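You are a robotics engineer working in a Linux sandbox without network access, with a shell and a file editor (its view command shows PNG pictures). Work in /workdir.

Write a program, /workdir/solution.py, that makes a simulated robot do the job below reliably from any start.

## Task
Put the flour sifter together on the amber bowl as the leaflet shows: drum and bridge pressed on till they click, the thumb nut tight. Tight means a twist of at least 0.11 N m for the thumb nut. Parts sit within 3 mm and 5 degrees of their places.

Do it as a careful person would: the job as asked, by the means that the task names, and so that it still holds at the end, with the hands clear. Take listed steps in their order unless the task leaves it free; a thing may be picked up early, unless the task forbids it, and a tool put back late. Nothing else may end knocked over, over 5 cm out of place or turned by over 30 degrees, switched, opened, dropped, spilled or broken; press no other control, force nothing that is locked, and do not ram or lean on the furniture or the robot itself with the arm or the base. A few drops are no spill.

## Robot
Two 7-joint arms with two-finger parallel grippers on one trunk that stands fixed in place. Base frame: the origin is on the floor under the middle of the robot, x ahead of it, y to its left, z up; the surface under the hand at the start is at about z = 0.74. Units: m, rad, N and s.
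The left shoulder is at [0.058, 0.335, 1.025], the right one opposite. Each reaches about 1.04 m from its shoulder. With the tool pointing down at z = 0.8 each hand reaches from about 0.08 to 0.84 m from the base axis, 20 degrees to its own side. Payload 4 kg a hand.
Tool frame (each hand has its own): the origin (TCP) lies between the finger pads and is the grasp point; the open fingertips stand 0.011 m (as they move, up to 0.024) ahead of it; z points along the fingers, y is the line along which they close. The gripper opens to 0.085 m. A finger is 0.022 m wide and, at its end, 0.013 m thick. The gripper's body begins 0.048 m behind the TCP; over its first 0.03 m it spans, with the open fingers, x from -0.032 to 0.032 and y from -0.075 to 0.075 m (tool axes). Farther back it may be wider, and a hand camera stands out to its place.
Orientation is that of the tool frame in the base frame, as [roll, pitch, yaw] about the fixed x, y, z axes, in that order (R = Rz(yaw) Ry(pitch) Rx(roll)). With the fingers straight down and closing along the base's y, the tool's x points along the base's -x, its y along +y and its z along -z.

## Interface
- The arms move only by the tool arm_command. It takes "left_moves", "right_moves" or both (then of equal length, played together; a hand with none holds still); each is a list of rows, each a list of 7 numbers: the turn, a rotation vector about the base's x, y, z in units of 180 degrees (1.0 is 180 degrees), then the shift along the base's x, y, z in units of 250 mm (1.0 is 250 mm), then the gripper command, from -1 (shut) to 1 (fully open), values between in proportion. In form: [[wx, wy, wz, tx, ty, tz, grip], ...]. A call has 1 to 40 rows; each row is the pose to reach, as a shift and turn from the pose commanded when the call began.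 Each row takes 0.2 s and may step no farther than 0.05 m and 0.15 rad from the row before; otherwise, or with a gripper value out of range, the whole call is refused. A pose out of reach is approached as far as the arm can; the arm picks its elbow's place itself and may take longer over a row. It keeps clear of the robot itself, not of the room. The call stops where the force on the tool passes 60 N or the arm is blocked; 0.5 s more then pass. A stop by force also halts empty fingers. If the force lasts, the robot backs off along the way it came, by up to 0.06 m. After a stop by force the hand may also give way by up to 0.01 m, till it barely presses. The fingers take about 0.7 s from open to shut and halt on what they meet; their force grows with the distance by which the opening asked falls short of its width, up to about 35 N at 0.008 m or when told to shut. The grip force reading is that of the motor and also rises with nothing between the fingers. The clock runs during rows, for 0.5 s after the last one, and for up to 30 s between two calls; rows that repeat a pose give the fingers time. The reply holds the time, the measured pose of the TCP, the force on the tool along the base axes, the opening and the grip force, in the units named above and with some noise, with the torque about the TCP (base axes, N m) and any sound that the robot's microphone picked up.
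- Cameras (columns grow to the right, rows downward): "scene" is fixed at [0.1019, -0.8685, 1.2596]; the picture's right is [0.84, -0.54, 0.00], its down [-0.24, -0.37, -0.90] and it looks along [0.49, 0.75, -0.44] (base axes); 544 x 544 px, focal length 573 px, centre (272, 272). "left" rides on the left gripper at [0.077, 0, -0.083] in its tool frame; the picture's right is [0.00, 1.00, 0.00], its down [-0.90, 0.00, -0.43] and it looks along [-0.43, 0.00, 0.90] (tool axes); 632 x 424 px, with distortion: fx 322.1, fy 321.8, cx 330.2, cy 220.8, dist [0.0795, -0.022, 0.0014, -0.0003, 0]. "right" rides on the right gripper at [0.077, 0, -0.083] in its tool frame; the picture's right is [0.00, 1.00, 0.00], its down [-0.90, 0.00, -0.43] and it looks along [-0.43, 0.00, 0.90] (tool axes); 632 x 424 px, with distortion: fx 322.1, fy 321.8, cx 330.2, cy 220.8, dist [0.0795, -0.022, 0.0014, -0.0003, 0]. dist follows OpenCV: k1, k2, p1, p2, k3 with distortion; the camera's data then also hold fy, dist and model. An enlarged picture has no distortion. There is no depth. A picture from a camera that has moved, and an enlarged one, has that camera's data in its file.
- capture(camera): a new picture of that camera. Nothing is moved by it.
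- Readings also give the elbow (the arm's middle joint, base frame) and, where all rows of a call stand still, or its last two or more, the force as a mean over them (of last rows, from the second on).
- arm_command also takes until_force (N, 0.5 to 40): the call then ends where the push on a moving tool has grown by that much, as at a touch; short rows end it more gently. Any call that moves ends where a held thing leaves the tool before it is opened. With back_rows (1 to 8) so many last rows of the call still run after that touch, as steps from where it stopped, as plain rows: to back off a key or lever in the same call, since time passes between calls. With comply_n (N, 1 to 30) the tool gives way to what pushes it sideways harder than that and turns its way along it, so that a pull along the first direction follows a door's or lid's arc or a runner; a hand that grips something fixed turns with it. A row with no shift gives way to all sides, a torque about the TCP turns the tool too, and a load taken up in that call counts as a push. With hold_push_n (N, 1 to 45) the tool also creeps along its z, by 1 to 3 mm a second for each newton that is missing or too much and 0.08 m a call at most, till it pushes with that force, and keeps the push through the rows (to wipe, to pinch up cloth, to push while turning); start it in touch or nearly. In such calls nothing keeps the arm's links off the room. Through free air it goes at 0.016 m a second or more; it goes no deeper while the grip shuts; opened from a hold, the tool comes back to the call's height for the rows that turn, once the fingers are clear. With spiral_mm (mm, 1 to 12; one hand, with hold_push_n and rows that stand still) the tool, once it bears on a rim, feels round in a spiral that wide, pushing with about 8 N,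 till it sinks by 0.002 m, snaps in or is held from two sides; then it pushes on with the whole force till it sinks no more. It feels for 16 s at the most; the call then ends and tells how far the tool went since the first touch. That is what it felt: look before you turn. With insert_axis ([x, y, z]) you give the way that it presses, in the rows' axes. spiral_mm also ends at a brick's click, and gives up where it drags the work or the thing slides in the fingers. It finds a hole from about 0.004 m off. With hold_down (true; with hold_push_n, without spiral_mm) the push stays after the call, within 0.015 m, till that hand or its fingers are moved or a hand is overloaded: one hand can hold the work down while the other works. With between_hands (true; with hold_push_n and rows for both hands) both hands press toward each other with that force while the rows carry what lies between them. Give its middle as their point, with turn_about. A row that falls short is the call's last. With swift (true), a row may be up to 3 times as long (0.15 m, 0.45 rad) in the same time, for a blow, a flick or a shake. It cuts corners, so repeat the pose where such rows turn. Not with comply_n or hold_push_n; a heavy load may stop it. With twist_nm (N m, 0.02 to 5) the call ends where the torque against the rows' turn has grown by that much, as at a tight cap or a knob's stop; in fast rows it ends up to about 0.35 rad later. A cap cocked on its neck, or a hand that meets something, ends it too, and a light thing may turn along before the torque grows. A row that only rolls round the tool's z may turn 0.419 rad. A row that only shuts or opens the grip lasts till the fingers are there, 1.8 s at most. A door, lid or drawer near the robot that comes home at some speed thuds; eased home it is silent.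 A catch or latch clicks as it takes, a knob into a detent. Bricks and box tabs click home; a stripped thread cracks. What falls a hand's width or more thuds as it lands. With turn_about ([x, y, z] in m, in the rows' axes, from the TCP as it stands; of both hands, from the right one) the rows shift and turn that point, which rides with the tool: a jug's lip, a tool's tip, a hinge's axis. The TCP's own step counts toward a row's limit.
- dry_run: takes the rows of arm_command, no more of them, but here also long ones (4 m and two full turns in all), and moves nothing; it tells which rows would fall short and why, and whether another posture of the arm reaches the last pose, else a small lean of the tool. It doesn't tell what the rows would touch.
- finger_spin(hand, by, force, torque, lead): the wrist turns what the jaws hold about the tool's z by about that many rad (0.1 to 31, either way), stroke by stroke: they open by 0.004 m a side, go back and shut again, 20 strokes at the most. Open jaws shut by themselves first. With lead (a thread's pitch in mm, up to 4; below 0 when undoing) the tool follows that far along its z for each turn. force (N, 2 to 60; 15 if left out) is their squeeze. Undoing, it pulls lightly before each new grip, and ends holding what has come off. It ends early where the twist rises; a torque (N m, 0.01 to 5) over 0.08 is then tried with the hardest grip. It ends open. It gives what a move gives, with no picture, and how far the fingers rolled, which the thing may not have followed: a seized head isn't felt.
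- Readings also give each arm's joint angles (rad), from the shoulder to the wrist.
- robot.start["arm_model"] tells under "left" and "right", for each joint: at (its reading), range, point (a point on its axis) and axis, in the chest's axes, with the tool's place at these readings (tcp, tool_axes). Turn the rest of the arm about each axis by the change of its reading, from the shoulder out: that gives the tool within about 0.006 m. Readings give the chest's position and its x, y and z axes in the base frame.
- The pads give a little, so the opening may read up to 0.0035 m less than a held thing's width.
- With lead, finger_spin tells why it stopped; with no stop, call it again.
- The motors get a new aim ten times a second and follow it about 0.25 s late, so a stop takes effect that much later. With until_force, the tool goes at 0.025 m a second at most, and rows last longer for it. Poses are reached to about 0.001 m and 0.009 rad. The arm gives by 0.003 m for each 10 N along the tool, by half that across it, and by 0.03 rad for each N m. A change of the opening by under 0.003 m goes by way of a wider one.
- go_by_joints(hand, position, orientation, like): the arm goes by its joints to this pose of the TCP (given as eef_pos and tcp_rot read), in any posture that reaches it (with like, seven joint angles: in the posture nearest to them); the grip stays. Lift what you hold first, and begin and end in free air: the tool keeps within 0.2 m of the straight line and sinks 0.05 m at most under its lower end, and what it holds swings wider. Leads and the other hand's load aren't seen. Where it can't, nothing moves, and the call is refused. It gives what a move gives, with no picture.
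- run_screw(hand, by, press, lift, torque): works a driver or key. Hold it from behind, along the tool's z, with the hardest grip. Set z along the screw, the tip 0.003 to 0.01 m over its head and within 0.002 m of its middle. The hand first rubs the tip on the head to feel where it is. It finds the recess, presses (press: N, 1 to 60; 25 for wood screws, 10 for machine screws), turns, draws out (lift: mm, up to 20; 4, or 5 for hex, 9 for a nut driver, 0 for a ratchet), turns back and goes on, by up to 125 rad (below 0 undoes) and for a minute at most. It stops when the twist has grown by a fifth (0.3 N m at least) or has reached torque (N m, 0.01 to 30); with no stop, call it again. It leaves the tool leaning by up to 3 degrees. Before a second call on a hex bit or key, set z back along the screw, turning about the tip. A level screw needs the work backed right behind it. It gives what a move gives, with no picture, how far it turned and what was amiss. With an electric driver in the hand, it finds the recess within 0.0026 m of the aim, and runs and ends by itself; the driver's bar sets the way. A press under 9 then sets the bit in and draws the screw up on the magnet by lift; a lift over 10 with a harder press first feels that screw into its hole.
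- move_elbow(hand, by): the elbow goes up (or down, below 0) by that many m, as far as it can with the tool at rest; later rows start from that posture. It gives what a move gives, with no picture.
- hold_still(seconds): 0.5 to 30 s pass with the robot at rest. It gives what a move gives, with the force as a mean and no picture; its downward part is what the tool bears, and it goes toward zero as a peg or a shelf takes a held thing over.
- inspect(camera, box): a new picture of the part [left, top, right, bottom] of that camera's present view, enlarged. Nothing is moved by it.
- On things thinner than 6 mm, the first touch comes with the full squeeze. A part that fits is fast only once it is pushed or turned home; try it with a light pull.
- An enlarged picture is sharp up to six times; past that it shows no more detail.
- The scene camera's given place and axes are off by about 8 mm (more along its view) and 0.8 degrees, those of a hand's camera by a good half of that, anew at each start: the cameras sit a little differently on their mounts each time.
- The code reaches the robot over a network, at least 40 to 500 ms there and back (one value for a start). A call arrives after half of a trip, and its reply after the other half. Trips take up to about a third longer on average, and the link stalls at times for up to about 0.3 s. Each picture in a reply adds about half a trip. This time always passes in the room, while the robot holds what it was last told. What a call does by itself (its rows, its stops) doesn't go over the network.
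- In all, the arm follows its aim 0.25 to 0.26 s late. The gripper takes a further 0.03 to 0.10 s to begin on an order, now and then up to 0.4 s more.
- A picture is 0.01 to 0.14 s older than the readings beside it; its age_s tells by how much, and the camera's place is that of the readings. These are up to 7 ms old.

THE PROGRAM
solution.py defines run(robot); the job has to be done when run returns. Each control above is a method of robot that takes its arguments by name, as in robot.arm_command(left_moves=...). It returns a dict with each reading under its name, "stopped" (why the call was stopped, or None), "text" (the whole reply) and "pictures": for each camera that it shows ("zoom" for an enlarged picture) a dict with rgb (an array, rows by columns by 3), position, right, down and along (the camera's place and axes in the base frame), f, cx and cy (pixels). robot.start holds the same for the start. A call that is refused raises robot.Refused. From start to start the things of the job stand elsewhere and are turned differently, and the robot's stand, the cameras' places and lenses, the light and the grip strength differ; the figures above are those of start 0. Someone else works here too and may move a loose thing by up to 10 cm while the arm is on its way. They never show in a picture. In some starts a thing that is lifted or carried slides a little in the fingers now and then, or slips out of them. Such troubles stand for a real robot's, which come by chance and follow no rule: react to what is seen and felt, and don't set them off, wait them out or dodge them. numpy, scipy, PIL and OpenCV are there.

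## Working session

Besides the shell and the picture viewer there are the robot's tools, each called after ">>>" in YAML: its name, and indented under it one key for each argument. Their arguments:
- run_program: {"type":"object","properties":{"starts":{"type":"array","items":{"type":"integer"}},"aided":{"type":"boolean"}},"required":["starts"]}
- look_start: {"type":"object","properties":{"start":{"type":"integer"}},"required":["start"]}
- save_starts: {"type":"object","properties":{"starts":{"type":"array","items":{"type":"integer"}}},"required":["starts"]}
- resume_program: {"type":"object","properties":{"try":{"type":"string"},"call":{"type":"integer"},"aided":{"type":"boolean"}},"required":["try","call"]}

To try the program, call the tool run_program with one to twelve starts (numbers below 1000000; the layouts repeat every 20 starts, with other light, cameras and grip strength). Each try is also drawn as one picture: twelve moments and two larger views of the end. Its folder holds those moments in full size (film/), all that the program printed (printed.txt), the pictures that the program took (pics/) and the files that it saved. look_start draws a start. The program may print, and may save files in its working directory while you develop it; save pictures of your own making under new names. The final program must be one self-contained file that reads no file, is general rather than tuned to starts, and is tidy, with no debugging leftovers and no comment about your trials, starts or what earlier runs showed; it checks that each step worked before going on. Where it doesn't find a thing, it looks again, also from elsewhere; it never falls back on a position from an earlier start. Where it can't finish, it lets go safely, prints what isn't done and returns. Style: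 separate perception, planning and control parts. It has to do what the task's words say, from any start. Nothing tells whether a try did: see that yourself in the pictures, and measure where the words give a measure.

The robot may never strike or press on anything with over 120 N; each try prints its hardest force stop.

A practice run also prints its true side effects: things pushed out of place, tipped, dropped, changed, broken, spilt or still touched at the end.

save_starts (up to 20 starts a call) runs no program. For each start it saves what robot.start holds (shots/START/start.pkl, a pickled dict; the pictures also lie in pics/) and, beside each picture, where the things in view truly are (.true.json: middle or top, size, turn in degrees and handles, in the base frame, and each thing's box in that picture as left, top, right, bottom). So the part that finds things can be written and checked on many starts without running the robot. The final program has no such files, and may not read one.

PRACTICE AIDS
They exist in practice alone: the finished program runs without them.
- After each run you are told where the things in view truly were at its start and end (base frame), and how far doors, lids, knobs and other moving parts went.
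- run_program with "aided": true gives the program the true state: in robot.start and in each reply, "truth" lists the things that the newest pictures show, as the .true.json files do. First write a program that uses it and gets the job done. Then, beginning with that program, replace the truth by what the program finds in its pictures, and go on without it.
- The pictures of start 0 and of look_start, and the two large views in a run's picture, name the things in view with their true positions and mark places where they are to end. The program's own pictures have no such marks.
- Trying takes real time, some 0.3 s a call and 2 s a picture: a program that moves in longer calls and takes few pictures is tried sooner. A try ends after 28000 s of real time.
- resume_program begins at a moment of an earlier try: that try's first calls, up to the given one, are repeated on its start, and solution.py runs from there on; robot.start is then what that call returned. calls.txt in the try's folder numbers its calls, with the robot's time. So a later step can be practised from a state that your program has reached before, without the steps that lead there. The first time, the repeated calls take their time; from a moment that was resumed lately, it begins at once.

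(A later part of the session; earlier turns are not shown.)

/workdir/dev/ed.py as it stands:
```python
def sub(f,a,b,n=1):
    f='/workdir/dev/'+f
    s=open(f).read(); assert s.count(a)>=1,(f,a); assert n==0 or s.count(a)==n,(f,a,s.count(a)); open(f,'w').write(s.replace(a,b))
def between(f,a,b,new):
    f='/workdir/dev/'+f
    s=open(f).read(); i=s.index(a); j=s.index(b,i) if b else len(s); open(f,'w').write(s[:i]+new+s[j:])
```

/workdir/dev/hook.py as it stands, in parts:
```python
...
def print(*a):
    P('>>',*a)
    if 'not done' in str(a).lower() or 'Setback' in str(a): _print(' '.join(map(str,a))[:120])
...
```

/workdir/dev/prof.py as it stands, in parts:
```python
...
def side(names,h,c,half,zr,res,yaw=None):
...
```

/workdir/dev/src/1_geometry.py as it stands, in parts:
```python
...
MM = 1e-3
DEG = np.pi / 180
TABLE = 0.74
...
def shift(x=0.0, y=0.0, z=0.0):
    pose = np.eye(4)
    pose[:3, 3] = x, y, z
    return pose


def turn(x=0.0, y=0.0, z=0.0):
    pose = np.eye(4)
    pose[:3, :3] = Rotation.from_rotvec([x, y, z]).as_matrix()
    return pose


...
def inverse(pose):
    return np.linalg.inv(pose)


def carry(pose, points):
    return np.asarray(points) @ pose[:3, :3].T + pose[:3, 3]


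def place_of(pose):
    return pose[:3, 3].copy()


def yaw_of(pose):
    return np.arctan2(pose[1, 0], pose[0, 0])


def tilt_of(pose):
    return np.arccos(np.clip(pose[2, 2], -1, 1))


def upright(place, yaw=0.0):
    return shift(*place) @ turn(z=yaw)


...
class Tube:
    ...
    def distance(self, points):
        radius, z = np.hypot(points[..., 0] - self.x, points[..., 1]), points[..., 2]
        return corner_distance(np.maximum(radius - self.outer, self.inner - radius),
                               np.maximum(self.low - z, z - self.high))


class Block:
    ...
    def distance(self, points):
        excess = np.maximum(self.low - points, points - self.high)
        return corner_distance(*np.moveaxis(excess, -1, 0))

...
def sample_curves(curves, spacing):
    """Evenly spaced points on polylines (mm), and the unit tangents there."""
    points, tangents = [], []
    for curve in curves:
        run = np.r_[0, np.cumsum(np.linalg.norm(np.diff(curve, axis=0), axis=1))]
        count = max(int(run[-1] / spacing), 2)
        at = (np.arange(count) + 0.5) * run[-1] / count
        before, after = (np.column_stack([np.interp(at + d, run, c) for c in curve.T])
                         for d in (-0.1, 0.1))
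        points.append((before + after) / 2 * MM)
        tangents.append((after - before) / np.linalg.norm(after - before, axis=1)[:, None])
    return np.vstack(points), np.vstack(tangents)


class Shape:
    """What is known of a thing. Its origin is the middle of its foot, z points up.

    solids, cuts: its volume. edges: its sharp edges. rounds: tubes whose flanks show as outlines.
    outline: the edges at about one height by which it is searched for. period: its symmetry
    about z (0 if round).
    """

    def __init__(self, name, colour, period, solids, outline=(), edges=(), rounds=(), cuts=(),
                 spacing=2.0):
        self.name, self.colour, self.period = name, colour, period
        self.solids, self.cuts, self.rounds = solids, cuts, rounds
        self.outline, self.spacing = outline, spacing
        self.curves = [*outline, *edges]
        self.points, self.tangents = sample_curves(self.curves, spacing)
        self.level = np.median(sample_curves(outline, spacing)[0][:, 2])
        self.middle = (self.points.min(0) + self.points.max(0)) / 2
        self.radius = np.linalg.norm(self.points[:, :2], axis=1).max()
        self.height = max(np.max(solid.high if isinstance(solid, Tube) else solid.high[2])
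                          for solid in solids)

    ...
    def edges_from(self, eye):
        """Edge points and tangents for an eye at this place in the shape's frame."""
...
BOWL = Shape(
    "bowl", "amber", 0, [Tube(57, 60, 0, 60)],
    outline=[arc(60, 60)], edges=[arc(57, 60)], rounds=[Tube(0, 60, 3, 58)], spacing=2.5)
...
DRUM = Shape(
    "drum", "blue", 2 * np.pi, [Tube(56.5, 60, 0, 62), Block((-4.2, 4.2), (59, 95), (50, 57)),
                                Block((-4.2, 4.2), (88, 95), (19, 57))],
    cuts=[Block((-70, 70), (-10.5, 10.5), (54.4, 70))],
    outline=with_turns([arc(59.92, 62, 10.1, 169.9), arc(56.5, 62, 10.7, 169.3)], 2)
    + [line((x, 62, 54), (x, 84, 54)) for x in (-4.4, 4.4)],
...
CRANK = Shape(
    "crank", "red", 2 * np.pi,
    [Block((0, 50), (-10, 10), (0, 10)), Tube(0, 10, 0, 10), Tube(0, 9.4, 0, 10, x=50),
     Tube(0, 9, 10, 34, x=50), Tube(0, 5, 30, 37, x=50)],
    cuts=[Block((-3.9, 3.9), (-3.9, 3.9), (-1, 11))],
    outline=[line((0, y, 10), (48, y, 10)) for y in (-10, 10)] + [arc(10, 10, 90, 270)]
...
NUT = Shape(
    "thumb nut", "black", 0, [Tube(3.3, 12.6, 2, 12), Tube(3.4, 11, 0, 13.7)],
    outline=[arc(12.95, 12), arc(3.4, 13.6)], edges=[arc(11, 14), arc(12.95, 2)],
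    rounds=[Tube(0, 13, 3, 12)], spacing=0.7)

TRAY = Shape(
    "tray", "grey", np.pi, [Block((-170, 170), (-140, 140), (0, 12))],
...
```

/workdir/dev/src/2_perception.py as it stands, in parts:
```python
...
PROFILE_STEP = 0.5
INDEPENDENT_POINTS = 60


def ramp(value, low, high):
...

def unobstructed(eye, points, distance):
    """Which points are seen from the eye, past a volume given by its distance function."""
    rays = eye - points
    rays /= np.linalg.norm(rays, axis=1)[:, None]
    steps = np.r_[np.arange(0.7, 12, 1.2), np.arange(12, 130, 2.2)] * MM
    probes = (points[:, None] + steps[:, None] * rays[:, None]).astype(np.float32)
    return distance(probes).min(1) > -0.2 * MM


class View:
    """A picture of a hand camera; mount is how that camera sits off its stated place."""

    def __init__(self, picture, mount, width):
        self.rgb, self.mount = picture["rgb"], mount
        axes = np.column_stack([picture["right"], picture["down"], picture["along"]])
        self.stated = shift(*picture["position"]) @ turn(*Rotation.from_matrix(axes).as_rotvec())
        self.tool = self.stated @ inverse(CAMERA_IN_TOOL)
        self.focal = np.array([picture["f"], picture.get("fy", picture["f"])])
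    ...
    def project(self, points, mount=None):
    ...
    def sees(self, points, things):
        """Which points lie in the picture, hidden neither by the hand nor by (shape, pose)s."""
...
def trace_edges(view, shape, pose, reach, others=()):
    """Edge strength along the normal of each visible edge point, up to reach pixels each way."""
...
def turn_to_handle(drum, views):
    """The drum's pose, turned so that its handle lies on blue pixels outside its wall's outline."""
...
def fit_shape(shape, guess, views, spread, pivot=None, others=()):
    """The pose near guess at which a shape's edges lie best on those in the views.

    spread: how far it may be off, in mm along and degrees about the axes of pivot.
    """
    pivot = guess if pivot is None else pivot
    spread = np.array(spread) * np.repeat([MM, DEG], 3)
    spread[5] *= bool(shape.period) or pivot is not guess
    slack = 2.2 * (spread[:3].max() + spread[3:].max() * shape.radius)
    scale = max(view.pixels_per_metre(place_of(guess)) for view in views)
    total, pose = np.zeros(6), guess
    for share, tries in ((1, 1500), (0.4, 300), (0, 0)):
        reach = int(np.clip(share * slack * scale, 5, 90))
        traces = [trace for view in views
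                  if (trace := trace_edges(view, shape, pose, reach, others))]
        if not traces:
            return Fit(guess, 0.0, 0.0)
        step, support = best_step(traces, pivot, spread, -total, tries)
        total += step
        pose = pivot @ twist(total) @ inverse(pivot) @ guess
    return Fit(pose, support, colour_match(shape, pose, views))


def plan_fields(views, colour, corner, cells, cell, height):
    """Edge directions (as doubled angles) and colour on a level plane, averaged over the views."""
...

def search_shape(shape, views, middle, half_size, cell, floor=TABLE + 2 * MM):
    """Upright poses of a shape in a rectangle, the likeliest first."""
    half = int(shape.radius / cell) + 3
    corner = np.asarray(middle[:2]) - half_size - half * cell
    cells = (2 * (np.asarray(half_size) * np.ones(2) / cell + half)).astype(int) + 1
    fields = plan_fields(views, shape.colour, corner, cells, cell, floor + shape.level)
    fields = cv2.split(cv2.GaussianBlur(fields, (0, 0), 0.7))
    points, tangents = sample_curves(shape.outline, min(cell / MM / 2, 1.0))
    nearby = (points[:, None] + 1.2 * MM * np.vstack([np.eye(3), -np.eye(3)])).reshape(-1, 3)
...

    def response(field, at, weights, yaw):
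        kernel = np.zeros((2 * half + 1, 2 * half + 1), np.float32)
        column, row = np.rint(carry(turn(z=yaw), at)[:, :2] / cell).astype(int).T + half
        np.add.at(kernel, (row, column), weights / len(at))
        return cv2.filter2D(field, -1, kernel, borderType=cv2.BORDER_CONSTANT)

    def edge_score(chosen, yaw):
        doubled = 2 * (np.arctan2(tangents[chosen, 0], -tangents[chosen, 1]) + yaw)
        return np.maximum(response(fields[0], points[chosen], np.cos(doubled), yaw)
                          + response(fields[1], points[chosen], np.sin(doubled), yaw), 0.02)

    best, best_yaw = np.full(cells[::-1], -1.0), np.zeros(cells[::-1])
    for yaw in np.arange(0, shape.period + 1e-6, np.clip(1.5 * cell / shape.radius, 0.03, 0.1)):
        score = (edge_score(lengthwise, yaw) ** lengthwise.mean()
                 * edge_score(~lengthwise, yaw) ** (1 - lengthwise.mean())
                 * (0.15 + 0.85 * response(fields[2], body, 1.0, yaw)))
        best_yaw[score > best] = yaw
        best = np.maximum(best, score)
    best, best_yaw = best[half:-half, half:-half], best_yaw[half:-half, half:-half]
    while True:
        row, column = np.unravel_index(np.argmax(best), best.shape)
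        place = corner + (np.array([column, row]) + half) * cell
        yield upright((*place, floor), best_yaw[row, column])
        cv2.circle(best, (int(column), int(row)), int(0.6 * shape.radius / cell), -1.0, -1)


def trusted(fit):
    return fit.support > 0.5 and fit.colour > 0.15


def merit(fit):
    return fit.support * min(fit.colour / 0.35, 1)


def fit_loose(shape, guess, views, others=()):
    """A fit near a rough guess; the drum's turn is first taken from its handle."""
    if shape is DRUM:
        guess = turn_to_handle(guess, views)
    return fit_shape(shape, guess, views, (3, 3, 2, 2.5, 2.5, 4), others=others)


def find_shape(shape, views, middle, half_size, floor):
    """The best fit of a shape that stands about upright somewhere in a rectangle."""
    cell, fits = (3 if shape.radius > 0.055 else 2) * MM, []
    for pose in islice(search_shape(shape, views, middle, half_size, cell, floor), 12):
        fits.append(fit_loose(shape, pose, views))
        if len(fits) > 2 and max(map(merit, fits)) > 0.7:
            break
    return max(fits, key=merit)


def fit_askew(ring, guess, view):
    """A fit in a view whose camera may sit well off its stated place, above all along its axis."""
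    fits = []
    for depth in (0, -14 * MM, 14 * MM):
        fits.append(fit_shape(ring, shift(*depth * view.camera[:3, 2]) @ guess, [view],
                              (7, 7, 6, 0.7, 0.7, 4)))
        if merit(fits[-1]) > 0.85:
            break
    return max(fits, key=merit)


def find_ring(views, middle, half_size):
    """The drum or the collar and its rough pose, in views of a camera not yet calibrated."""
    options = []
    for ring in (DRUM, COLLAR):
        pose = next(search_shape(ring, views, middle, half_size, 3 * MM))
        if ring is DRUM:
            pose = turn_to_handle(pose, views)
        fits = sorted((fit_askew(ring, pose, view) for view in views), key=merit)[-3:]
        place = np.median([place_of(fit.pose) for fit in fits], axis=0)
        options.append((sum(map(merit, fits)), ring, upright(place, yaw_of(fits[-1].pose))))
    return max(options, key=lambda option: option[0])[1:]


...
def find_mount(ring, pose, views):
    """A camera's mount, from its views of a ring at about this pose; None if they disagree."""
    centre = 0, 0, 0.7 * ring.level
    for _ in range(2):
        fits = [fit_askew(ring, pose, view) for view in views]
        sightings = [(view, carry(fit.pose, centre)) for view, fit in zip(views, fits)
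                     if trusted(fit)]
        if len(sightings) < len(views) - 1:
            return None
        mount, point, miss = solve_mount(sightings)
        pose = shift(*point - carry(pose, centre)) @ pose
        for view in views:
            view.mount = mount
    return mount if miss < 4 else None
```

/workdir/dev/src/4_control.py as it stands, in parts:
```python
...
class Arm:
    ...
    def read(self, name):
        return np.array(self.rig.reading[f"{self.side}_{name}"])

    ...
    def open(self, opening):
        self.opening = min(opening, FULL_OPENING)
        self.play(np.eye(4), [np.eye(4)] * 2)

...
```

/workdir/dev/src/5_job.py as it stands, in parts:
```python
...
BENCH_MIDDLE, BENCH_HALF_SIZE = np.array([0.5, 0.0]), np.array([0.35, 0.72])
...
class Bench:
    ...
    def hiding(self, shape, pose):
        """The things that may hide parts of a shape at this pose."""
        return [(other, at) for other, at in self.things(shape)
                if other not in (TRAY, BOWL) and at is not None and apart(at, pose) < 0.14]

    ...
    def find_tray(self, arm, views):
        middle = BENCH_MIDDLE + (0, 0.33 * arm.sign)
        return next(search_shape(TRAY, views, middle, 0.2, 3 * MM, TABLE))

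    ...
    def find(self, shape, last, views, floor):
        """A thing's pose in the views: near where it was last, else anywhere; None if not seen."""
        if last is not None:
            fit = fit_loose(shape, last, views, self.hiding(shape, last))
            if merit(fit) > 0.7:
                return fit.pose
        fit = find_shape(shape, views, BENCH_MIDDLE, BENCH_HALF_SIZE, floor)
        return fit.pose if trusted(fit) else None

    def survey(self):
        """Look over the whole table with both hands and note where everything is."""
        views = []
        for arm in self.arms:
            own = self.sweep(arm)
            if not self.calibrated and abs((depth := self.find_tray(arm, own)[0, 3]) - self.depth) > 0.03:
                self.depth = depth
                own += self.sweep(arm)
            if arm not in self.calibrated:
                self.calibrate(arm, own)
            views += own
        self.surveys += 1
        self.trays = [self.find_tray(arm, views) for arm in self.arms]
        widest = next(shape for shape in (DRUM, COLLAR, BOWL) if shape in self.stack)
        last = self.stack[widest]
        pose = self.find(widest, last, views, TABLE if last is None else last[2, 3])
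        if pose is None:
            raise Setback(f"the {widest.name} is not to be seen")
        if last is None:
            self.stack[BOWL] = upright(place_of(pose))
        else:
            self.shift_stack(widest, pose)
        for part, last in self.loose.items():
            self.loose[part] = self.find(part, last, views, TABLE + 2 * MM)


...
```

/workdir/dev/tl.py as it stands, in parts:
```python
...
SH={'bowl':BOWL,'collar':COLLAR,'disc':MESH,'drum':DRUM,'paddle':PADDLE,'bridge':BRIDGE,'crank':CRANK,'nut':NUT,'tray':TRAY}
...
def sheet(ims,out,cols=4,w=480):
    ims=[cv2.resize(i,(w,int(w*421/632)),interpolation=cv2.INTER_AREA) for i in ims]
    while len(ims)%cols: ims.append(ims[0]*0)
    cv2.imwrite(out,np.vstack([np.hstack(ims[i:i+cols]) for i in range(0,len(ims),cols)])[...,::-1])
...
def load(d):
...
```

>>> run_program:
  starts: [400,402,403,404,406,407,411,413,414,418]
  aided: true

```text
start 400: the program ran to its end; ended at 322 s after 222 calls; force stops 0; side effects: none; picture: runs/031_start400/film.png
truly, at the start (base frame, m): amber bowl middle [0.548, -0.069, 0.77], turned -65.0 degrees; sifter collar middle [0.407, 0.228, 0.757], turned -94.0 degrees; mesh disc middle [0.572, 0.183, 0.754], turned -91.0 degrees; sifter paddle middle [0.588, -0.373, 0.79], turned 3.0 degrees; sifter crank middle [0.617, -0.516, 0.762], turned 179.0 degrees; sifter drum middle [0.441, -0.406, 0.775], turned -170.0 degrees; sifter bridge middle [0.542, 0.385, 0.755], turned 43.0 degrees; thumb nut middle [0.474, -0.235, 0.747], turned 153.0 degrees; mesh tray middle [0.494, 0.224, 0.746], turned -91.0 degrees; drum tray middle [0.51, -0.395, 0.746], turned -90.0 degrees; sifter leaflet middle [0.792, -0.09, 0.873], turned -90.0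 degrees
truly, at the end (base frame, m): amber bowl middle [0.548, -0.069, 0.77], turned -65.0 degrees; sifter collar middle [0.404, 0.218, 0.757], turned -96.0 degrees; mesh disc middle [0.569, 0.161, 0.754], turned -91.0 degrees; sifter paddle middle [0.587, -0.373, 0.79], turned 3.0 degrees; sifter crank middle [0.619, -0.531, 0.761], turned -179.0 degrees; sifter drum middle [0.445, -0.37, 0.775], turned -159.0 degrees; sifter bridge middle [0.551, 0.384, 0.755], turned 31.0 degrees; thumb nut middle [0.401, -0.176, 0.747], turned 153.0 degrees; sifter leaflet middle [0.792, -0.09, 0.873], turned -90.0 degrees; drum tray middle [0.51, -0.395, 0.746], turned -90.0 degrees; mesh tray middle [0.494, 0.224, 0.746], turned -91.0 degrees
skip thumb nut the thumb nut is not where it was

start 402: the program ran to its end; ended at 398 s after 235 calls; force stops 0; side effects: none; picture: runs/031_start402/film.png
truly, at the start (base frame, m): amber bowl middle [0.429, -0.078, 0.77], turned 112.0 degrees; sifter collar middle [0.376, 0.181, 0.757], turned -89.0 degrees; mesh disc middle [0.54, 0.2, 0.754], turned 17.0 degrees; sifter paddle middle [0.527, -0.312, 0.79], turned 57.0 degrees; sifter crank middle [0.4, -0.345, 0.762], turned 140.0 degrees; sifter drum middle [0.337, -0.459, 0.775], turned 87.0 degrees; sifter bridge middle [0.536, 0.306, 0.755], turned -176.0 degrees; thumb nut middle [0.602, -0.507, 0.751], turned -96.0 degrees; mesh tray middle [0.454, 0.222, 0.746], turned -89.0 degrees; drum tray middle [0.46, -0.395, 0.746], turned -90.0 degrees; sifter leaflet middle [0.747, -0.04, 0.873], turned -89.0 degrees
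truly, at the end (base frame, m): amber bowl middle [0.429, -0.078, 0.77], turned 112.0 degrees; sifter collar middle [0.376, 0.192, 0.757], turned -90.0 degrees; mesh disc middle [0.539, 0.202, 0.754], turned 15.0 degrees; sifter paddle middle [0.534, -0.308, 0.79], turned 46.0 degrees; sifter crank middle [0.441, -0.319, 0.754], turned 131.0 degrees; sifter drum middle [0.342, -0.472, 0.775], turned 93.0 degrees; sifter bridge middle [0.534, 0.307, 0.755], turned -173.0 degrees; thumb nut middle [0.605, -0.51, 0.757], turned -115.0 degrees; sifter leaflet middle [0.747, -0.04, 0.873], turned -89.0 degrees; mesh tray middle [0.454, 0.222, 0.746], turned -89.0 degrees; drum tray middle [0.46, -0.395, 0.746], turned -90.0 degrees

start 403: the program ran to its end; ended at 413 s after 236 calls; force stops 0; side effects: none; picture: runs/031_start403/film.png
truly, at the start (base frame, m): amber bowl middle [0.611, -0.11, 0.77], turned 34.0 degrees; sifter collar middle [0.472, 0.174, 0.757], turned -90.0 degrees; mesh disc middle [0.619, 0.207, 0.754], turned -176.0 degrees; sifter paddle middle [0.628, -0.392, 0.79], turned -173.0 degrees; sifter crank middle [0.628, -0.477, 0.762], turned 3.0 degrees; sifter drum middle [0.417, -0.34, 0.775], turned 76.0 degrees; sifter bridge middle [0.474, 0.32, 0.756], turned 44.0 degrees; thumb nut middle [0.453, -0.485, 0.751], turned 59.0 degrees; mesh tray middle [0.549, 0.215, 0.746], turned -90.0 degrees; drum tray middle [0.544, -0.4, 0.746], turned -87.0 degrees
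truly, at the end (base frame, m): amber bowl middle [0.611, -0.11, 0.77], turned 34.0 degrees; sifter collar middle [0.482, 0.166, 0.757], turned -90.0 degrees; mesh disc middle [0.617, 0.176, 0.754], turned -175.0 degrees; sifter paddle middle [0.628, -0.39, 0.79], turned -162.0 degrees; sifter crank middle [0.619, -0.465, 0.762], turned 10.0 degrees; sifter drum middle [0.426, -0.356, 0.775], turned 84.0 degrees; sifter bridge middle [0.472, 0.319, 0.756], turned 44.0 degrees; thumb nut middle [0.401, -0.497, 0.751], turned 147.0 degrees; sifter leaflet middle [0.847, -0.094, 0.873], turned -91.0 degrees; mesh tray middle [0.549, 0.215, 0.746], turned -90.0 degrees; drum tray middle [0.544, -0.4, 0.746], turned -87.0 degrees

start 404: the program ran to its end; ended at 424 s after 235 calls; force stops 0; side effects: none; picture: runs/031_start404/film.png
truly, at the start (base frame, m): amber bowl middle [0.41, 0.038, 0.77], turned -141.0 degrees; sifter collar middle [0.394, 0.273, 0.757], turned 9.0 degrees; mesh disc middle [0.572, 0.243, 0.754], turned 104.0 degrees; sifter paddle middle [0.572, -0.231, 0.79], turned -26.0 degrees; sifter crank middle [0.601, -0.452, 0.758], turned 149.0 degrees; sifter drum middle [0.415, -0.194, 0.775], turned -180.0 degrees; sifter bridge middle [0.437, 0.447, 0.757], turned 143.0 degrees; thumb nut middle [0.419, -0.302, 0.751], turned 17.0 degrees; mesh tray middle [0.494, 0.302, 0.746], turned -91.0 degrees; drum tray middle [0.493, -0.219, 0.746], turned -90.0 degrees
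truly, at the end (base frame, m): amber bowl middle [0.41, 0.038, 0.77], turned -141.0 degrees; sifter collar middle [0.395, 0.26, 0.757], turned 9.0 degrees; mesh disc middle [0.536, 0.201, 0.759], turned 105.0 degrees; sifter paddle middle [0.574, -0.23, 0.79], turned -26.0 degrees; sifter crank middle [0.633, -0.469, 0.758], turned 147.0 degrees; sifter drum middle [0.415, -0.181, 0.775], turned -180.0 degrees; sifter bridge middle [0.435, 0.448, 0.756], turned 147.0 degrees; thumb nut middle [0.421, -0.302, 0.751], turned 12.0 degrees; drum tray middle [0.493, -0.219, 0.746], turned -90.0 degrees; sifter leaflet middle [0.794, 0.009, 0.873], turned -90.0 degrees; mesh tray middle [0.494, 0.302, 0.746], turned -91.0 degrees

start 406: the program ran to its end; ended at 344 s after 225 calls; force stops 0; side effects: none; picture: runs/031_start406/film.png
truly, at the start (base frame, m): amber bowl middle [0.643, 0.015, 0.77], turned -55.0 degrees; sifter collar middle [0.469, 0.224, 0.757], turned -91.0 degrees; mesh disc middle [0.648, 0.245, 0.754], turned 76.0 degrees; sifter paddle middle [0.657, -0.284, 0.79], turned 102.0 degrees; sifter crank middle [0.665, -0.461, 0.762], turned 145.0 degrees; sifter drum middle [0.462, -0.301, 0.775], turned -47.0 degrees; sifter bridge middle [0.612, 0.383, 0.757], turned 143.0 degrees; thumb nut middle [0.639, -0.521, 0.747], turned -15.0 degrees; drum tray middle [0.549, -0.362, 0.746], turned -92.0 degrees; mesh tray middle [0.547, 0.262, 0.746], turned -91.0 degrees; sifter leaflet middle [0.849, -0.029, 0.873], turned -90.0 degrees
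truly, at the end (base frame, m): amber bowl middle [0.643, 0.015, 0.77], turned -55.0 degrees; sifter collar middle [0.472, 0.233, 0.757], turned -90.0 degrees; mesh disc middle [0.648, 0.245, 0.754], turned 75.0 degrees; sifter paddle middle [0.654, -0.284, 0.79], turned 102.0 degrees; sifter crank middle [0.678, -0.417, 0.755], turned -169.0 degrees; sifter drum middle [0.501, -0.349, 0.775], turned -46.0 degrees; sifter bridge middle [0.624, 0.397, 0.757], turned 166.0 degrees; thumb nut middle [0.642, -0.521, 0.747], turned -2.0 degrees; sifter leaflet middle [0.849, -0.029, 0.873], turned -90.0 degrees; drum tray middle [0.549, -0.362, 0.746], turned -92.0 degrees; mesh tray middle [0.547, 0.262, 0.746], turned -91.0 degrees
skip drum the drum is not where it was

start 407: the program ran to its end; ended at 435 s after 232 calls; force stops 0; side effects: none; picture: runs/031_start407/film.png
truly, at the start (base frame, m): amber bowl middle [0.512, 0.109, 0.77], turned -27.0 degrees; sifter collar middle [0.425, 0.422, 0.757], turned -9.0 degrees; mesh disc middle [0.573, 0.368, 0.754], turned -92.0 degrees; sifter paddle middle [0.6, -0.172, 0.79], turned -67.0 degrees; sifter crank middle [0.531, -0.334, 0.762], turned 162.0 degrees; sifter drum middle [0.42, -0.191, 0.775], turned 176.0 degrees; sifter bridge middle [0.446, 0.553, 0.757], turned -31.0 degrees; thumb nut middle [0.456, -0.026, 0.747], turned 94.0 degrees; mesh tray middle [0.496, 0.411, 0.746], turned -92.0 degrees; drum tray middle [0.496, -0.223, 0.746], turned -94.0 degrees
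truly, at the end (base frame, m): amber bowl middle [0.512, 0.109, 0.77], turned -27.0 degrees; sifter collar middle [0.424, 0.415, 0.757], turned -9.0 degrees; mesh disc middle [0.574, 0.366, 0.754], turned -92.0 degrees; sifter paddle middle [0.615, -0.148, 0.79], turned -58.0 degrees; sifter crank middle [0.5, -0.234, 0.754], turned -105.0 degrees; sifter drum middle [0.426, -0.166, 0.775], turned 176.0 degrees; sifter bridge middle [0.445, 0.552, 0.757], turned -31.0 degrees; thumb nut middle [0.477, -0.034, 0.753], turned 80.0 degrees; mesh tray middle [0.496, 0.411, 0.746], turned -92.0 degrees; drum tray middle [0.496, -0.223, 0.746], turned -94.0 degrees; sifter leaflet middle [0.796, 0.119, 0.873], turned -89.0 degrees

start 411: the program ran to its end; ended at 394 s after 237 calls; force stops 0; side effects: none; picture: runs/031_start411/film.png
truly, at the start (base frame, m): amber bowl middle [0.577, -0.086, 0.77], turned 143.0 degrees; sifter collar middle [0.439, 0.273, 0.757], turned 74.0 degrees; mesh disc middle [0.636, 0.182, 0.754], turned 95.0 degrees; sifter paddle middle [0.643, -0.337, 0.79], turned -89.0 degrees; sifter crank middle [0.621, -0.524, 0.762], turned 178.0 degrees; sifter drum middle [0.48, -0.415, 0.775], turned 8.0 degrees; sifter bridge middle [0.627, 0.344, 0.755], turned -17.0 degrees; thumb nut middle [0.625, -0.439, 0.751], turned -86.0 degrees; mesh tray middle [0.544, 0.24, 0.746], turned -91.0 degrees; drum tray middle [0.542, -0.395, 0.746], turned -92.0 degrees
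truly, at the end (base frame, m): amber bowl middle [0.577, -0.086, 0.77], turned 143.0 degrees; sifter collar middle [0.439, 0.281, 0.757], turned 74.0 degrees; mesh disc middle [0.634, 0.165, 0.754], turned 96.0 degrees; sifter paddle middle [0.642, -0.336, 0.79], turned -89.0 degrees; sifter crank middle [0.662, -0.525, 0.762], turned 179.0 degrees; sifter drum middle [0.482, -0.426, 0.775], turned 11.0 degrees; sifter bridge middle [0.628, 0.347, 0.755], turned -18.0 degrees; thumb nut middle [0.662, -0.441, 0.751], turned -105.0 degrees; sifter leaflet middle [0.836, -0.065, 0.873], turned -90.0 degrees; drum tray middle [0.542, -0.395, 0.746], turned -92.0 degrees; mesh tray middle [0.544, 0.24, 0.746], turned -91.0 degrees

start 413: the program ran to its end; ended at 366 s after 224 calls; force stops 0; side effects: sf nut on the floor; picture: runs/031_start413/film.png
truly, at the start (base frame, m): amber bowl middle [0.589, 0.014, 0.77], turned 98.0 degrees; sifter collar middle [0.413, 0.244, 0.757], turned -89.0 degrees; mesh disc middle [0.585, 0.228, 0.754], turned -15.0 degrees; sifter paddle middle [0.59, -0.365, 0.79], turned 29.0 degrees; sifter crank middle [0.4, -0.103, 0.758], turned -139.0 degrees; sifter drum middle [0.433, -0.242, 0.775], turned 174.0 degrees; sifter bridge middle [0.519, 0.494, 0.751], turned -13.0 degrees; thumb nut middle [0.632, -0.501, 0.747], turned 158.0 degrees; mesh tray middle [0.491, 0.285, 0.746], turned -89.0 degrees; drum tray middle [0.51, -0.295, 0.746], turned -90.0 degrees; sifter leaflet middle [0.792, 0.01, 0.873], turned -90.0 degrees
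truly, at the end (base frame, m): amber bowl middle [0.589, 0.014, 0.77], turned 98.0 degrees; sifter collar middle [0.413, 0.233, 0.757], turned -89.0 degrees; mesh disc middle [0.584, 0.209, 0.754], turned -15.0 degrees; sifter paddle middle [0.587, -0.366, 0.79], turned 29.0 degrees; sifter crank middle [0.416, -0.051, 0.758], turned 152.0 degrees; sifter drum middle [0.434, -0.233, 0.778], turned 172.0 degrees; sifter bridge middle [0.517, 0.496, 0.751], turned -5.0 degrees; drum tray middle [0.51, -0.295, 0.746], turned -90.0 degrees; sifter leaflet middle [0.792, 0.01, 0.873], turned -90.0 degrees; mesh tray middle [0.491, 0.285, 0.746], turned -89.0 degrees

start 414: the program ran to its end; ended at 363 s after 225 calls; force stops 0; side effects: none; picture: runs/031_start414/film.png
truly, at the start (base frame, m): amber bowl middle [0.454, 0.078, 0.77], turned -15.0 degrees; sifter collar middle [0.409, 0.368, 0.757], turned -6.0 degrees; mesh disc middle [0.598, 0.353, 0.754], turned -173.0 degrees; sifter paddle middle [0.579, -0.101, 0.79], turned 19.0 degrees; sifter crank middle [0.539, -0.274, 0.762], turned -25.0 degrees; sifter drum middle [0.418, -0.151, 0.775], turned 179.0 degrees; sifter bridge middle [0.525, 0.232, 0.751], turned 8.0 degrees; thumb nut middle [0.548, -0.369, 0.747], turned -151.0 degrees; mesh tray middle [0.497, 0.416, 0.746], turned -91.0 degrees; drum tray middle [0.496, -0.179, 0.746], turned -91.0 degrees; sifter leaflet middle [0.794, 0.117, 0.873], turned -91.0 degrees
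truly, at the end (base frame, m): amber bowl middle [0.454, 0.078, 0.77], turned -15.0 degrees; sifter collar middle [0.408, 0.351, 0.757], turned -6.0 degrees; mesh disc middle [0.598, 0.353, 0.754], turned -171.0 degrees; sifter paddle middle [0.578, -0.102, 0.79], turned 19.0 degrees; sifter crank middle [0.619, -0.245, 0.754], turned -129.0 degrees; sifter drum middle [0.418, -0.138, 0.775], turned 178.0 degrees; sifter bridge middle [0.522, 0.234, 0.751], turned 9.0 degrees; thumb nut middle [0.548, -0.369, 0.747], turned -153.0 degrees; mesh tray middle [0.497, 0.416, 0.746], turned -91.0 degrees; drum tray middle [0.496, -0.179, 0.746], turned -91.0 degrees; sifter leaflet middle [0.794, 0.117, 0.873], turned -91.0 degrees

start 418: the program ran to its end; ended at 381 s after 216 calls; force stops 0; side effects: none; picture: runs/031_start418/film.png
truly, at the start (base frame, m): amber bowl middle [0.524, 0.037, 0.77], turned -70.0 degrees; sifter collar middle [0.417, 0.243, 0.757], turned -89.0 degrees; mesh disc middle [0.573, 0.245, 0.754], turned -89.0 degrees; sifter paddle middle [0.616, -0.195, 0.79], turned 89.0 degrees; sifter crank middle [0.63, -0.342, 0.762], turned -161.0 degrees; sifter drum middle [0.425, -0.214, 0.775], turned 180.0 degrees; sifter bridge middle [0.512, 0.401, 0.757], turned 67.0 degrees; thumb nut middle [0.463, -0.346, 0.751], turned -154.0 degrees; mesh tray middle [0.495, 0.284, 0.746], turned -89.0 degrees; drum tray middle [0.503, -0.241, 0.746], turned -90.0 degrees; sifter leaflet middle [0.792, 0.063, 0.873], turned -88.0 degrees
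truly, at the end (base frame, m): amber bowl middle [0.524, 0.037, 0.77], turned -70.0 degrees; sifter collar middle [0.439, 0.198, 0.762], turned -91.0 degrees; mesh disc middle [0.596, 0.298, 0.754], turned -92.0 degrees; sifter paddle middle [0.612, -0.197, 0.79], turned 89.0 degrees; sifter crank middle [0.645, -0.339, 0.767], turned -153.0 degrees; sifter drum middle [0.423, -0.206, 0.775], turned 180.0 degrees; sifter bridge middle [0.516, 0.399, 0.756], turned 68.0 degrees; thumb nut middle [0.464, -0.35, 0.751], turned -162.0 degrees; drum tray middle [0.503, -0.241, 0.746], turned -90.0 degrees; sifter leaflet middle [0.792, 0.063, 0.873], turned -88.0 degrees; mesh tray middle [0.495, 0.284, 0.746], turned -89.0 degrees
skip mesh disc the mesh disc is not where it was
```

```bash
cd /workdir/runs; for p in thumb crank bridge paddle mesh collar drum; do echo -n "$p: "; grep -h "DROP $p" 031*/out.txt | sed 's/.* \([0-9]\) tilt \([0-9]*\) moved \([0-9]*\) z 0.\([0-9]*\).*/k\1:\2°,\3mm,z\4/' | tr '\n' ' '; echo; done; grep skip 031*/out.txt | cut -c1-150
```

```text
thumb: k4:90°,5mm,z757 k5:180°,53mm,z751 k3:0°,2mm,z751 k4:0°,3mm,z747 k6:90°,23mm,z753 k5:180°,37mm,z751 k4:0°,482mm,z007 k4:0°,1mm,z747 k7:0°,4mm,z751 
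crank: k3:62°,15mm,z761 k5:92°,49mm,z754 k4:0°,15mm,z762 k4:0°,36mm,z758 k5:93°,46mm,z755 k6:92°,105mm,z754 k7:0°,41mm,z762 k4:0°,54mm,z758 k6:92°,86mm,z754 k7:9°,16mm,z767 
bridge: k5:5°,10mm,z755 k6:0°,1mm,z755 k7:1°,2mm,z756 k4:7°,1mm,z756 k6:5°,18mm,z757 k5:0°,2mm,z757 k4:0°,3mm,z755 k7:0°,3mm,z751 k7:0°,3mm,z751 k7:1°,6mm,z756 
paddle: k3:0°,1mm,z79 k4:0°,8mm,z79 k6:0°,2mm,z79 k5:0°,1mm,z79 k6:0°,3mm,z79 k7:0°,28mm,z79 k3:0°,1mm,z79 k3:0°,3mm,z79 k3:0°,2mm,z79 k3:0°,4mm,z79 
mesh: k6:0°,23mm,z754 k3:0°,1mm,z754 k6:0°,31mm,z754 k7:5°,56mm,z759 k5:0°,0mm,z754 k4:0°,3mm,z754 k6:0°,17mm,z754 k6:0°,19mm,z754 k3:0°,0mm,z754 
collar: k4:0°,11mm,z757 k4:0°,10mm,z757 k6:0°,13mm,z757 k4:0°,13mm,z757 k5:0°,10mm,z757 k3:0°,8mm,z757 k3:0°,8mm,z757 k4:0°,10mm,z757 k5:0°,18mm,z757 k7:4°,51mm,z762 
drum: k6:0°,29mm,z775 k3:0°,13mm,z775 k3:0°,14mm,z775 k5:0°,5mm,z775 k5:0°,19mm,z775 k6:0°,3mm,z775 k5:4°,2mm,z778 k3:0°,6mm,z775 k4:0°,1mm,z775 
031_start400/out.txt:>> skip thumb nut the thumb nut is not where it was
031_start406/out.txt:>> skip drum the drum is not where it was
031_start418/out.txt:>> skip mesh disc the mesh disc is not where it was
```

```bash
cd /workdir/dev; cp -r src /workdir/dev/src_030; python3 - <<'EOF'
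from ed import *
f='src/1_geometry.py'
sub(f,'''def upright(place, yaw=0.0):''','''def tipped(pose):
    return tilt_of(pose) > 30 * DEG


def upright(place, yaw=0.0):''')
sub(f,'''        self.level = np.median(sample_curves(outline, spacing)[0][:, 2])
''','')
sub(f,'''        self.curves = [*outline, *edges]
        self.points, self.tangents = sample_curves(self.curves, spacing)
''','''        self.points, self.tangents = sample_curves([*outline, *edges], spacing)
''')
sub(f,'''        return np.vstack(points), np.vstack(tangents)


BOWL''','''        return np.vstack(points), np.vstack(tangents)

    def plan(self, rest):
        """Points and tangents of the level edges that show from above, at this resting pose."""
        if not tipped(rest):
            return sample_curves(self.outline, 1.0)
        eye = carry(inverse(rest), (0, 0, 1))
        points, tangents = self.edges_from(eye)
        shown = (abs(tangents @ rest[2, :3]) < 0.6) & unobstructed(eye, points, self.distance)
        return carry(rest, points[shown]), tangents[shown] @ rest[:3, :3].T


BOWL''')
sub(f,'''class Shape:''','''def unobstructed(eye, points, distance):
    """Which points are seen from the eye, past a volume given by its distance function."""
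    rays = eye - points
    rays /= np.linalg.norm(rays, axis=1)[:, None]
    steps = np.r_[np.arange(0.7, 12, 1.2), np.arange(12, 130, 2.2)] * MM
    probes = (points[:, None] + steps[:, None] * rays[:, None]).astype(np.float32)
    return distance(probes).min(1) > -0.2 * MM


class Shape:''')
sub(f,'''TRAY = Shape(''','''# How the small parts may come to lie when they fall.
STANDING = np.eye(4)
TIPPED = {CRANK: [shift(z=10 * MM) @ turn(x=angle * DEG) for angle in (92, -92, 62, -62)],
          NUT: [shift(z=13 * MM) @ turn(x=90 * DEG) @ shift(z=-7 * MM)]}

TRAY = Shape(''')
f='src/2_perception.py'
between(f,'def unobstructed','class View','')
sub(f,'''    spread: how far it may be off, in mm along and degrees about the axes of pivot.
    """
    pivot = guess if pivot is None else pivot
    spread = np.array(spread) * np.repeat([MM, DEG], 3)
    spread[5] *= bool(shape.period) or pivot is not guess
''','''    spread: how far it may be off, in mm along and degrees about the axes of pivot, which are
    upright unless given.
    """
    spread = np.array(spread) * np.repeat([MM, DEG], 3)
    if pivot is None:
        pivot = upright(place_of(guess), yaw_of(guess))
        spread[5] *= bool(shape.period) or tipped(guess)
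''')
between(f,'def search_shape','    def response','''def search_shape(shape, views, middle, half_size, floor, rest=STANDING):
    """Poses of a shape that rests so on the floor of a rectangle, the likeliest first."""
    points, tangents = shape.plan(rest)
    radius = np.linalg.norm(points[:, :2], axis=1).max()
    cell = (3 if radius > 0.058 else 2) * MM
    half = int(radius / cell) + 3
    corner = np.asarray(middle[:2]) - half_size - half * cell
    cells = (2 * (np.asarray(half_size) * np.ones(2) / cell + half)).astype(int) + 1
    fields = plan_fields(views, shape.colour, corner, cells, cell, floor + np.median(points[:, 2]))
    fields = cv2.split(cv2.GaussianBlur(fields, (0, 0), 0.7))
    nearby = (points[:, None] + 1.2 * MM * np.vstack([np.eye(3), -np.eye(3)])).reshape(-1, 3)
    body = nearby[shape.distance(carry(inverse(rest), nearby - (0, 0, 1.6 * MM))) < 0]
    lengthwise = abs(tangents[:, 0]) > abs(tangents[:, 1])

''')
sub(f,"    for yaw in np.arange(0, shape.period + 1e-6, np.clip(1.5 * cell / shape.radius, 0.03, 0.1)):","    period = 2 * np.pi if tipped(rest) else shape.period\n    for yaw in np.arange(0, period + 1e-6, np.clip(1.5 * cell / radius, 0.03, 0.1)):")
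sub(f,"yield upright((*place, floor), best_yaw[row, column])","yield upright((*place, floor), best_yaw[row, column]) @ rest")
sub(f,"int(0.6 * shape.radius / cell)","int(0.6 * radius / cell)")
between(f,'def fit_loose','def fit_askew','''def fit_loose(shape, guess, views, others=()):
    """A fit near a rough guess; the drum's turn is first taken from its handle."""
    if shape is DRUM:
        guess = turn_to_handle(guess, views)
    spread = (4, 4, 2.5, 6, 3, 12) if tipped(guess) else (3, 3, 2, 2.5, 2.5, 4)
    return fit_shape(shape, guess, views, spread, others=others)


def find_shape(shape, views, middle, half_size, floor):
    """The best fit of a shape somewhere in a rectangle, standing or else on its side."""
    fits = []
    for rest in (STANDING, *TIPPED.get(shape, ())):
        poses = search_shape(shape, views, middle, half_size, floor, rest)
        for tried, pose in enumerate(islice(poses, 4 if tipped(rest) else 12)):
            fits.append(fit_loose(shape, pose, views))
            if tried > 1 and max(map(merit, fits)) > CLEAR_FIT:
                return max(fits, key=merit)
    return max(fits, key=merit)


''')
sub(f,"INDEPENDENT_POINTS = 60\n","INDEPENDENT_POINTS = 60\nCLEAR_FIT = 0.82  # a merit that no other place or thing comes up to\n")
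sub(f,"next(search_shape(ring, views, middle, half_size, 3 * MM))","next(search_shape(ring, views, middle, half_size, TABLE + 2 * MM))")
sub(f,"centre = 0, 0, 0.7 * ring.level","centre = 0, 0, 0.7 * ring.height")
f='src/5_job.py'
sub(f,"0.7 * ring.level","0.7 * ring.height")
sub(f,"search_shape(TRAY, views, middle, 0.2, 3 * MM, TABLE)","search_shape(TRAY, views, middle, 0.2, TABLE)")
between(f,'        if last is not None:\n            fit = fit_loose','    def survey','''        fits = [] if last is None else [fit_loose(shape, last, views, self.hiding(shape, last))]
        if not fits or merit(fits[0]) < CLEAR_FIT:
            fits.append(find_shape(shape, views, BENCH_MIDDLE, BENCH_HALF_SIZE, floor))
        best = max(fits, key=merit)
        return best.pose if trusted(best) else None

''')
EOF
cat > t_tip.py <<'EOF'
exec(open('/workdir/dev/tl.py').read())
ims=[]
for d in [x for a in sys.argv[2:] for x in sorted(glob.glob('/workdir/runs/'+a))]:
    V,L=load(d)
    l=[l for l in L if len(l['views'])>7][-1]
    views=[V[k] for k in l['views']]
    T={t['name'].split()[-1]:t for t in views[-1].truth.values()}
    for n in ['crank','nut']:
        if T[n]['tilt'] in (0,180): continue
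        S=SH[n]; c=np.array(T[n]['centre']); out=f"{d[-3:]} {n} tilt{T[n]['tilt']} yaw{T[n]['yaw']}"; t=time.time(); best=None
        for rest in (STANDING,*TIPPED[S]):
            fits=[fit_loose(S,p,views) for p in islice(search_shape(S,views,np.array([.5,0]),np.array([.35,.72]),TABLE+.002,rest),4)]
            i=int(np.argmax([merit(f) for f in fits])); f=fits[i]
            mid=carry(f.pose,(.025,0,.018) if S is CRANK else (0,0,.007))
            out+=f" | #{i} {merit(f)*100:.0f} e{np.linalg.norm(mid-c)*1e3:.0f} t{tilt_of(f.pose)/DEG:.0f}"
            if best is None or merit(f)>merit(best): best=f
        print(out,f'{time.time()-t:.0f}s',flush=True)
        k=0
        for v in views:
            p=v.project(c).astype(int)
            if v.sees(c[None],[])[0] and k<3:
                k+=1; im=cv2.resize(v.rgb,None,fx=3,fy=3,interpolation=cv2.INTER_CUBIC); tr=trace_edges(v,S,best.pose,4)
                if tr:
                    for q in tr.pixels: cv2.circle(im,(int(q[0]*3+1),int(q[1]*3+1)),0,(0,255,0),-1)
                im=cv2.copyMakeBorder(im,300,300,300,300,0); ims.append(im[p[1]*3+200:p[1]*3+400,p[0]*3+150:p[0]*3+450])
sheet(ims,'/workdir/pics/'+sys.argv[1],6,300)
EOF
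python3 t_tip.py m.png '031*' '030*325'
```

```text
400 crank tilt62 yaw-179.0 | #0 60 e5 t1 | #1 68 e27 t109 | #0 70 e8 t86 | #0 80 e16 t64 | #0 94 e1 t63 29s
402 crank tilt92 yaw131.0 | #0 44 e18 t1 | #0 88 e2 t92 | #0 74 e26 t88 | #0 65 e5 t73 | #0 60 e30 t65 32s
402 nut tilt90 yaw-115.0 | #1 73 e13 t1 | #0 89 e2 t86 5s
406 crank tilt93 yaw-169.0 | #1 49 e14 t1 | #0 93 e2 t97 | #0 83 e3 t98 | #1 88 e29 t76 | #1 76 e29 t76 31s
407 crank tilt92 yaw-105.0 | #0 41 e14 t0 | #0 66 e26 t91 | #0 85 e1 t91 | #0 65 e11 t75 | #0 79 e3 t75 32s
407 nut tilt90 yaw80.0 | #0 56 e4 t0 | #1 34 e480 t90 6s
414 crank tilt92 yaw-129.0 | #0 43 e15 t1 | #0 83 e2 t93 | #1 70 e27 t86 | #0 78 e0 t83 | #0 68 e29 t70 28s
418 crank tilt9 yaw-153.0 | #1 72 e2 t4 | #0 58 e24 t96 | #0 59 e24 t96 | #1 61 e12 t56 | #1 65 e14 t53 33s
325 crank tilt5 yaw91.0 | #0 31 e398 t0 | #0 25 e387 t88 | #2 18 e406 t101 | #1 32 e386 t64 | #1 37 e390 t64 33s
325 nut tilt90 yaw-92.0 | #2 31 e279 t0 | #0 50 e550 t94 6s
```

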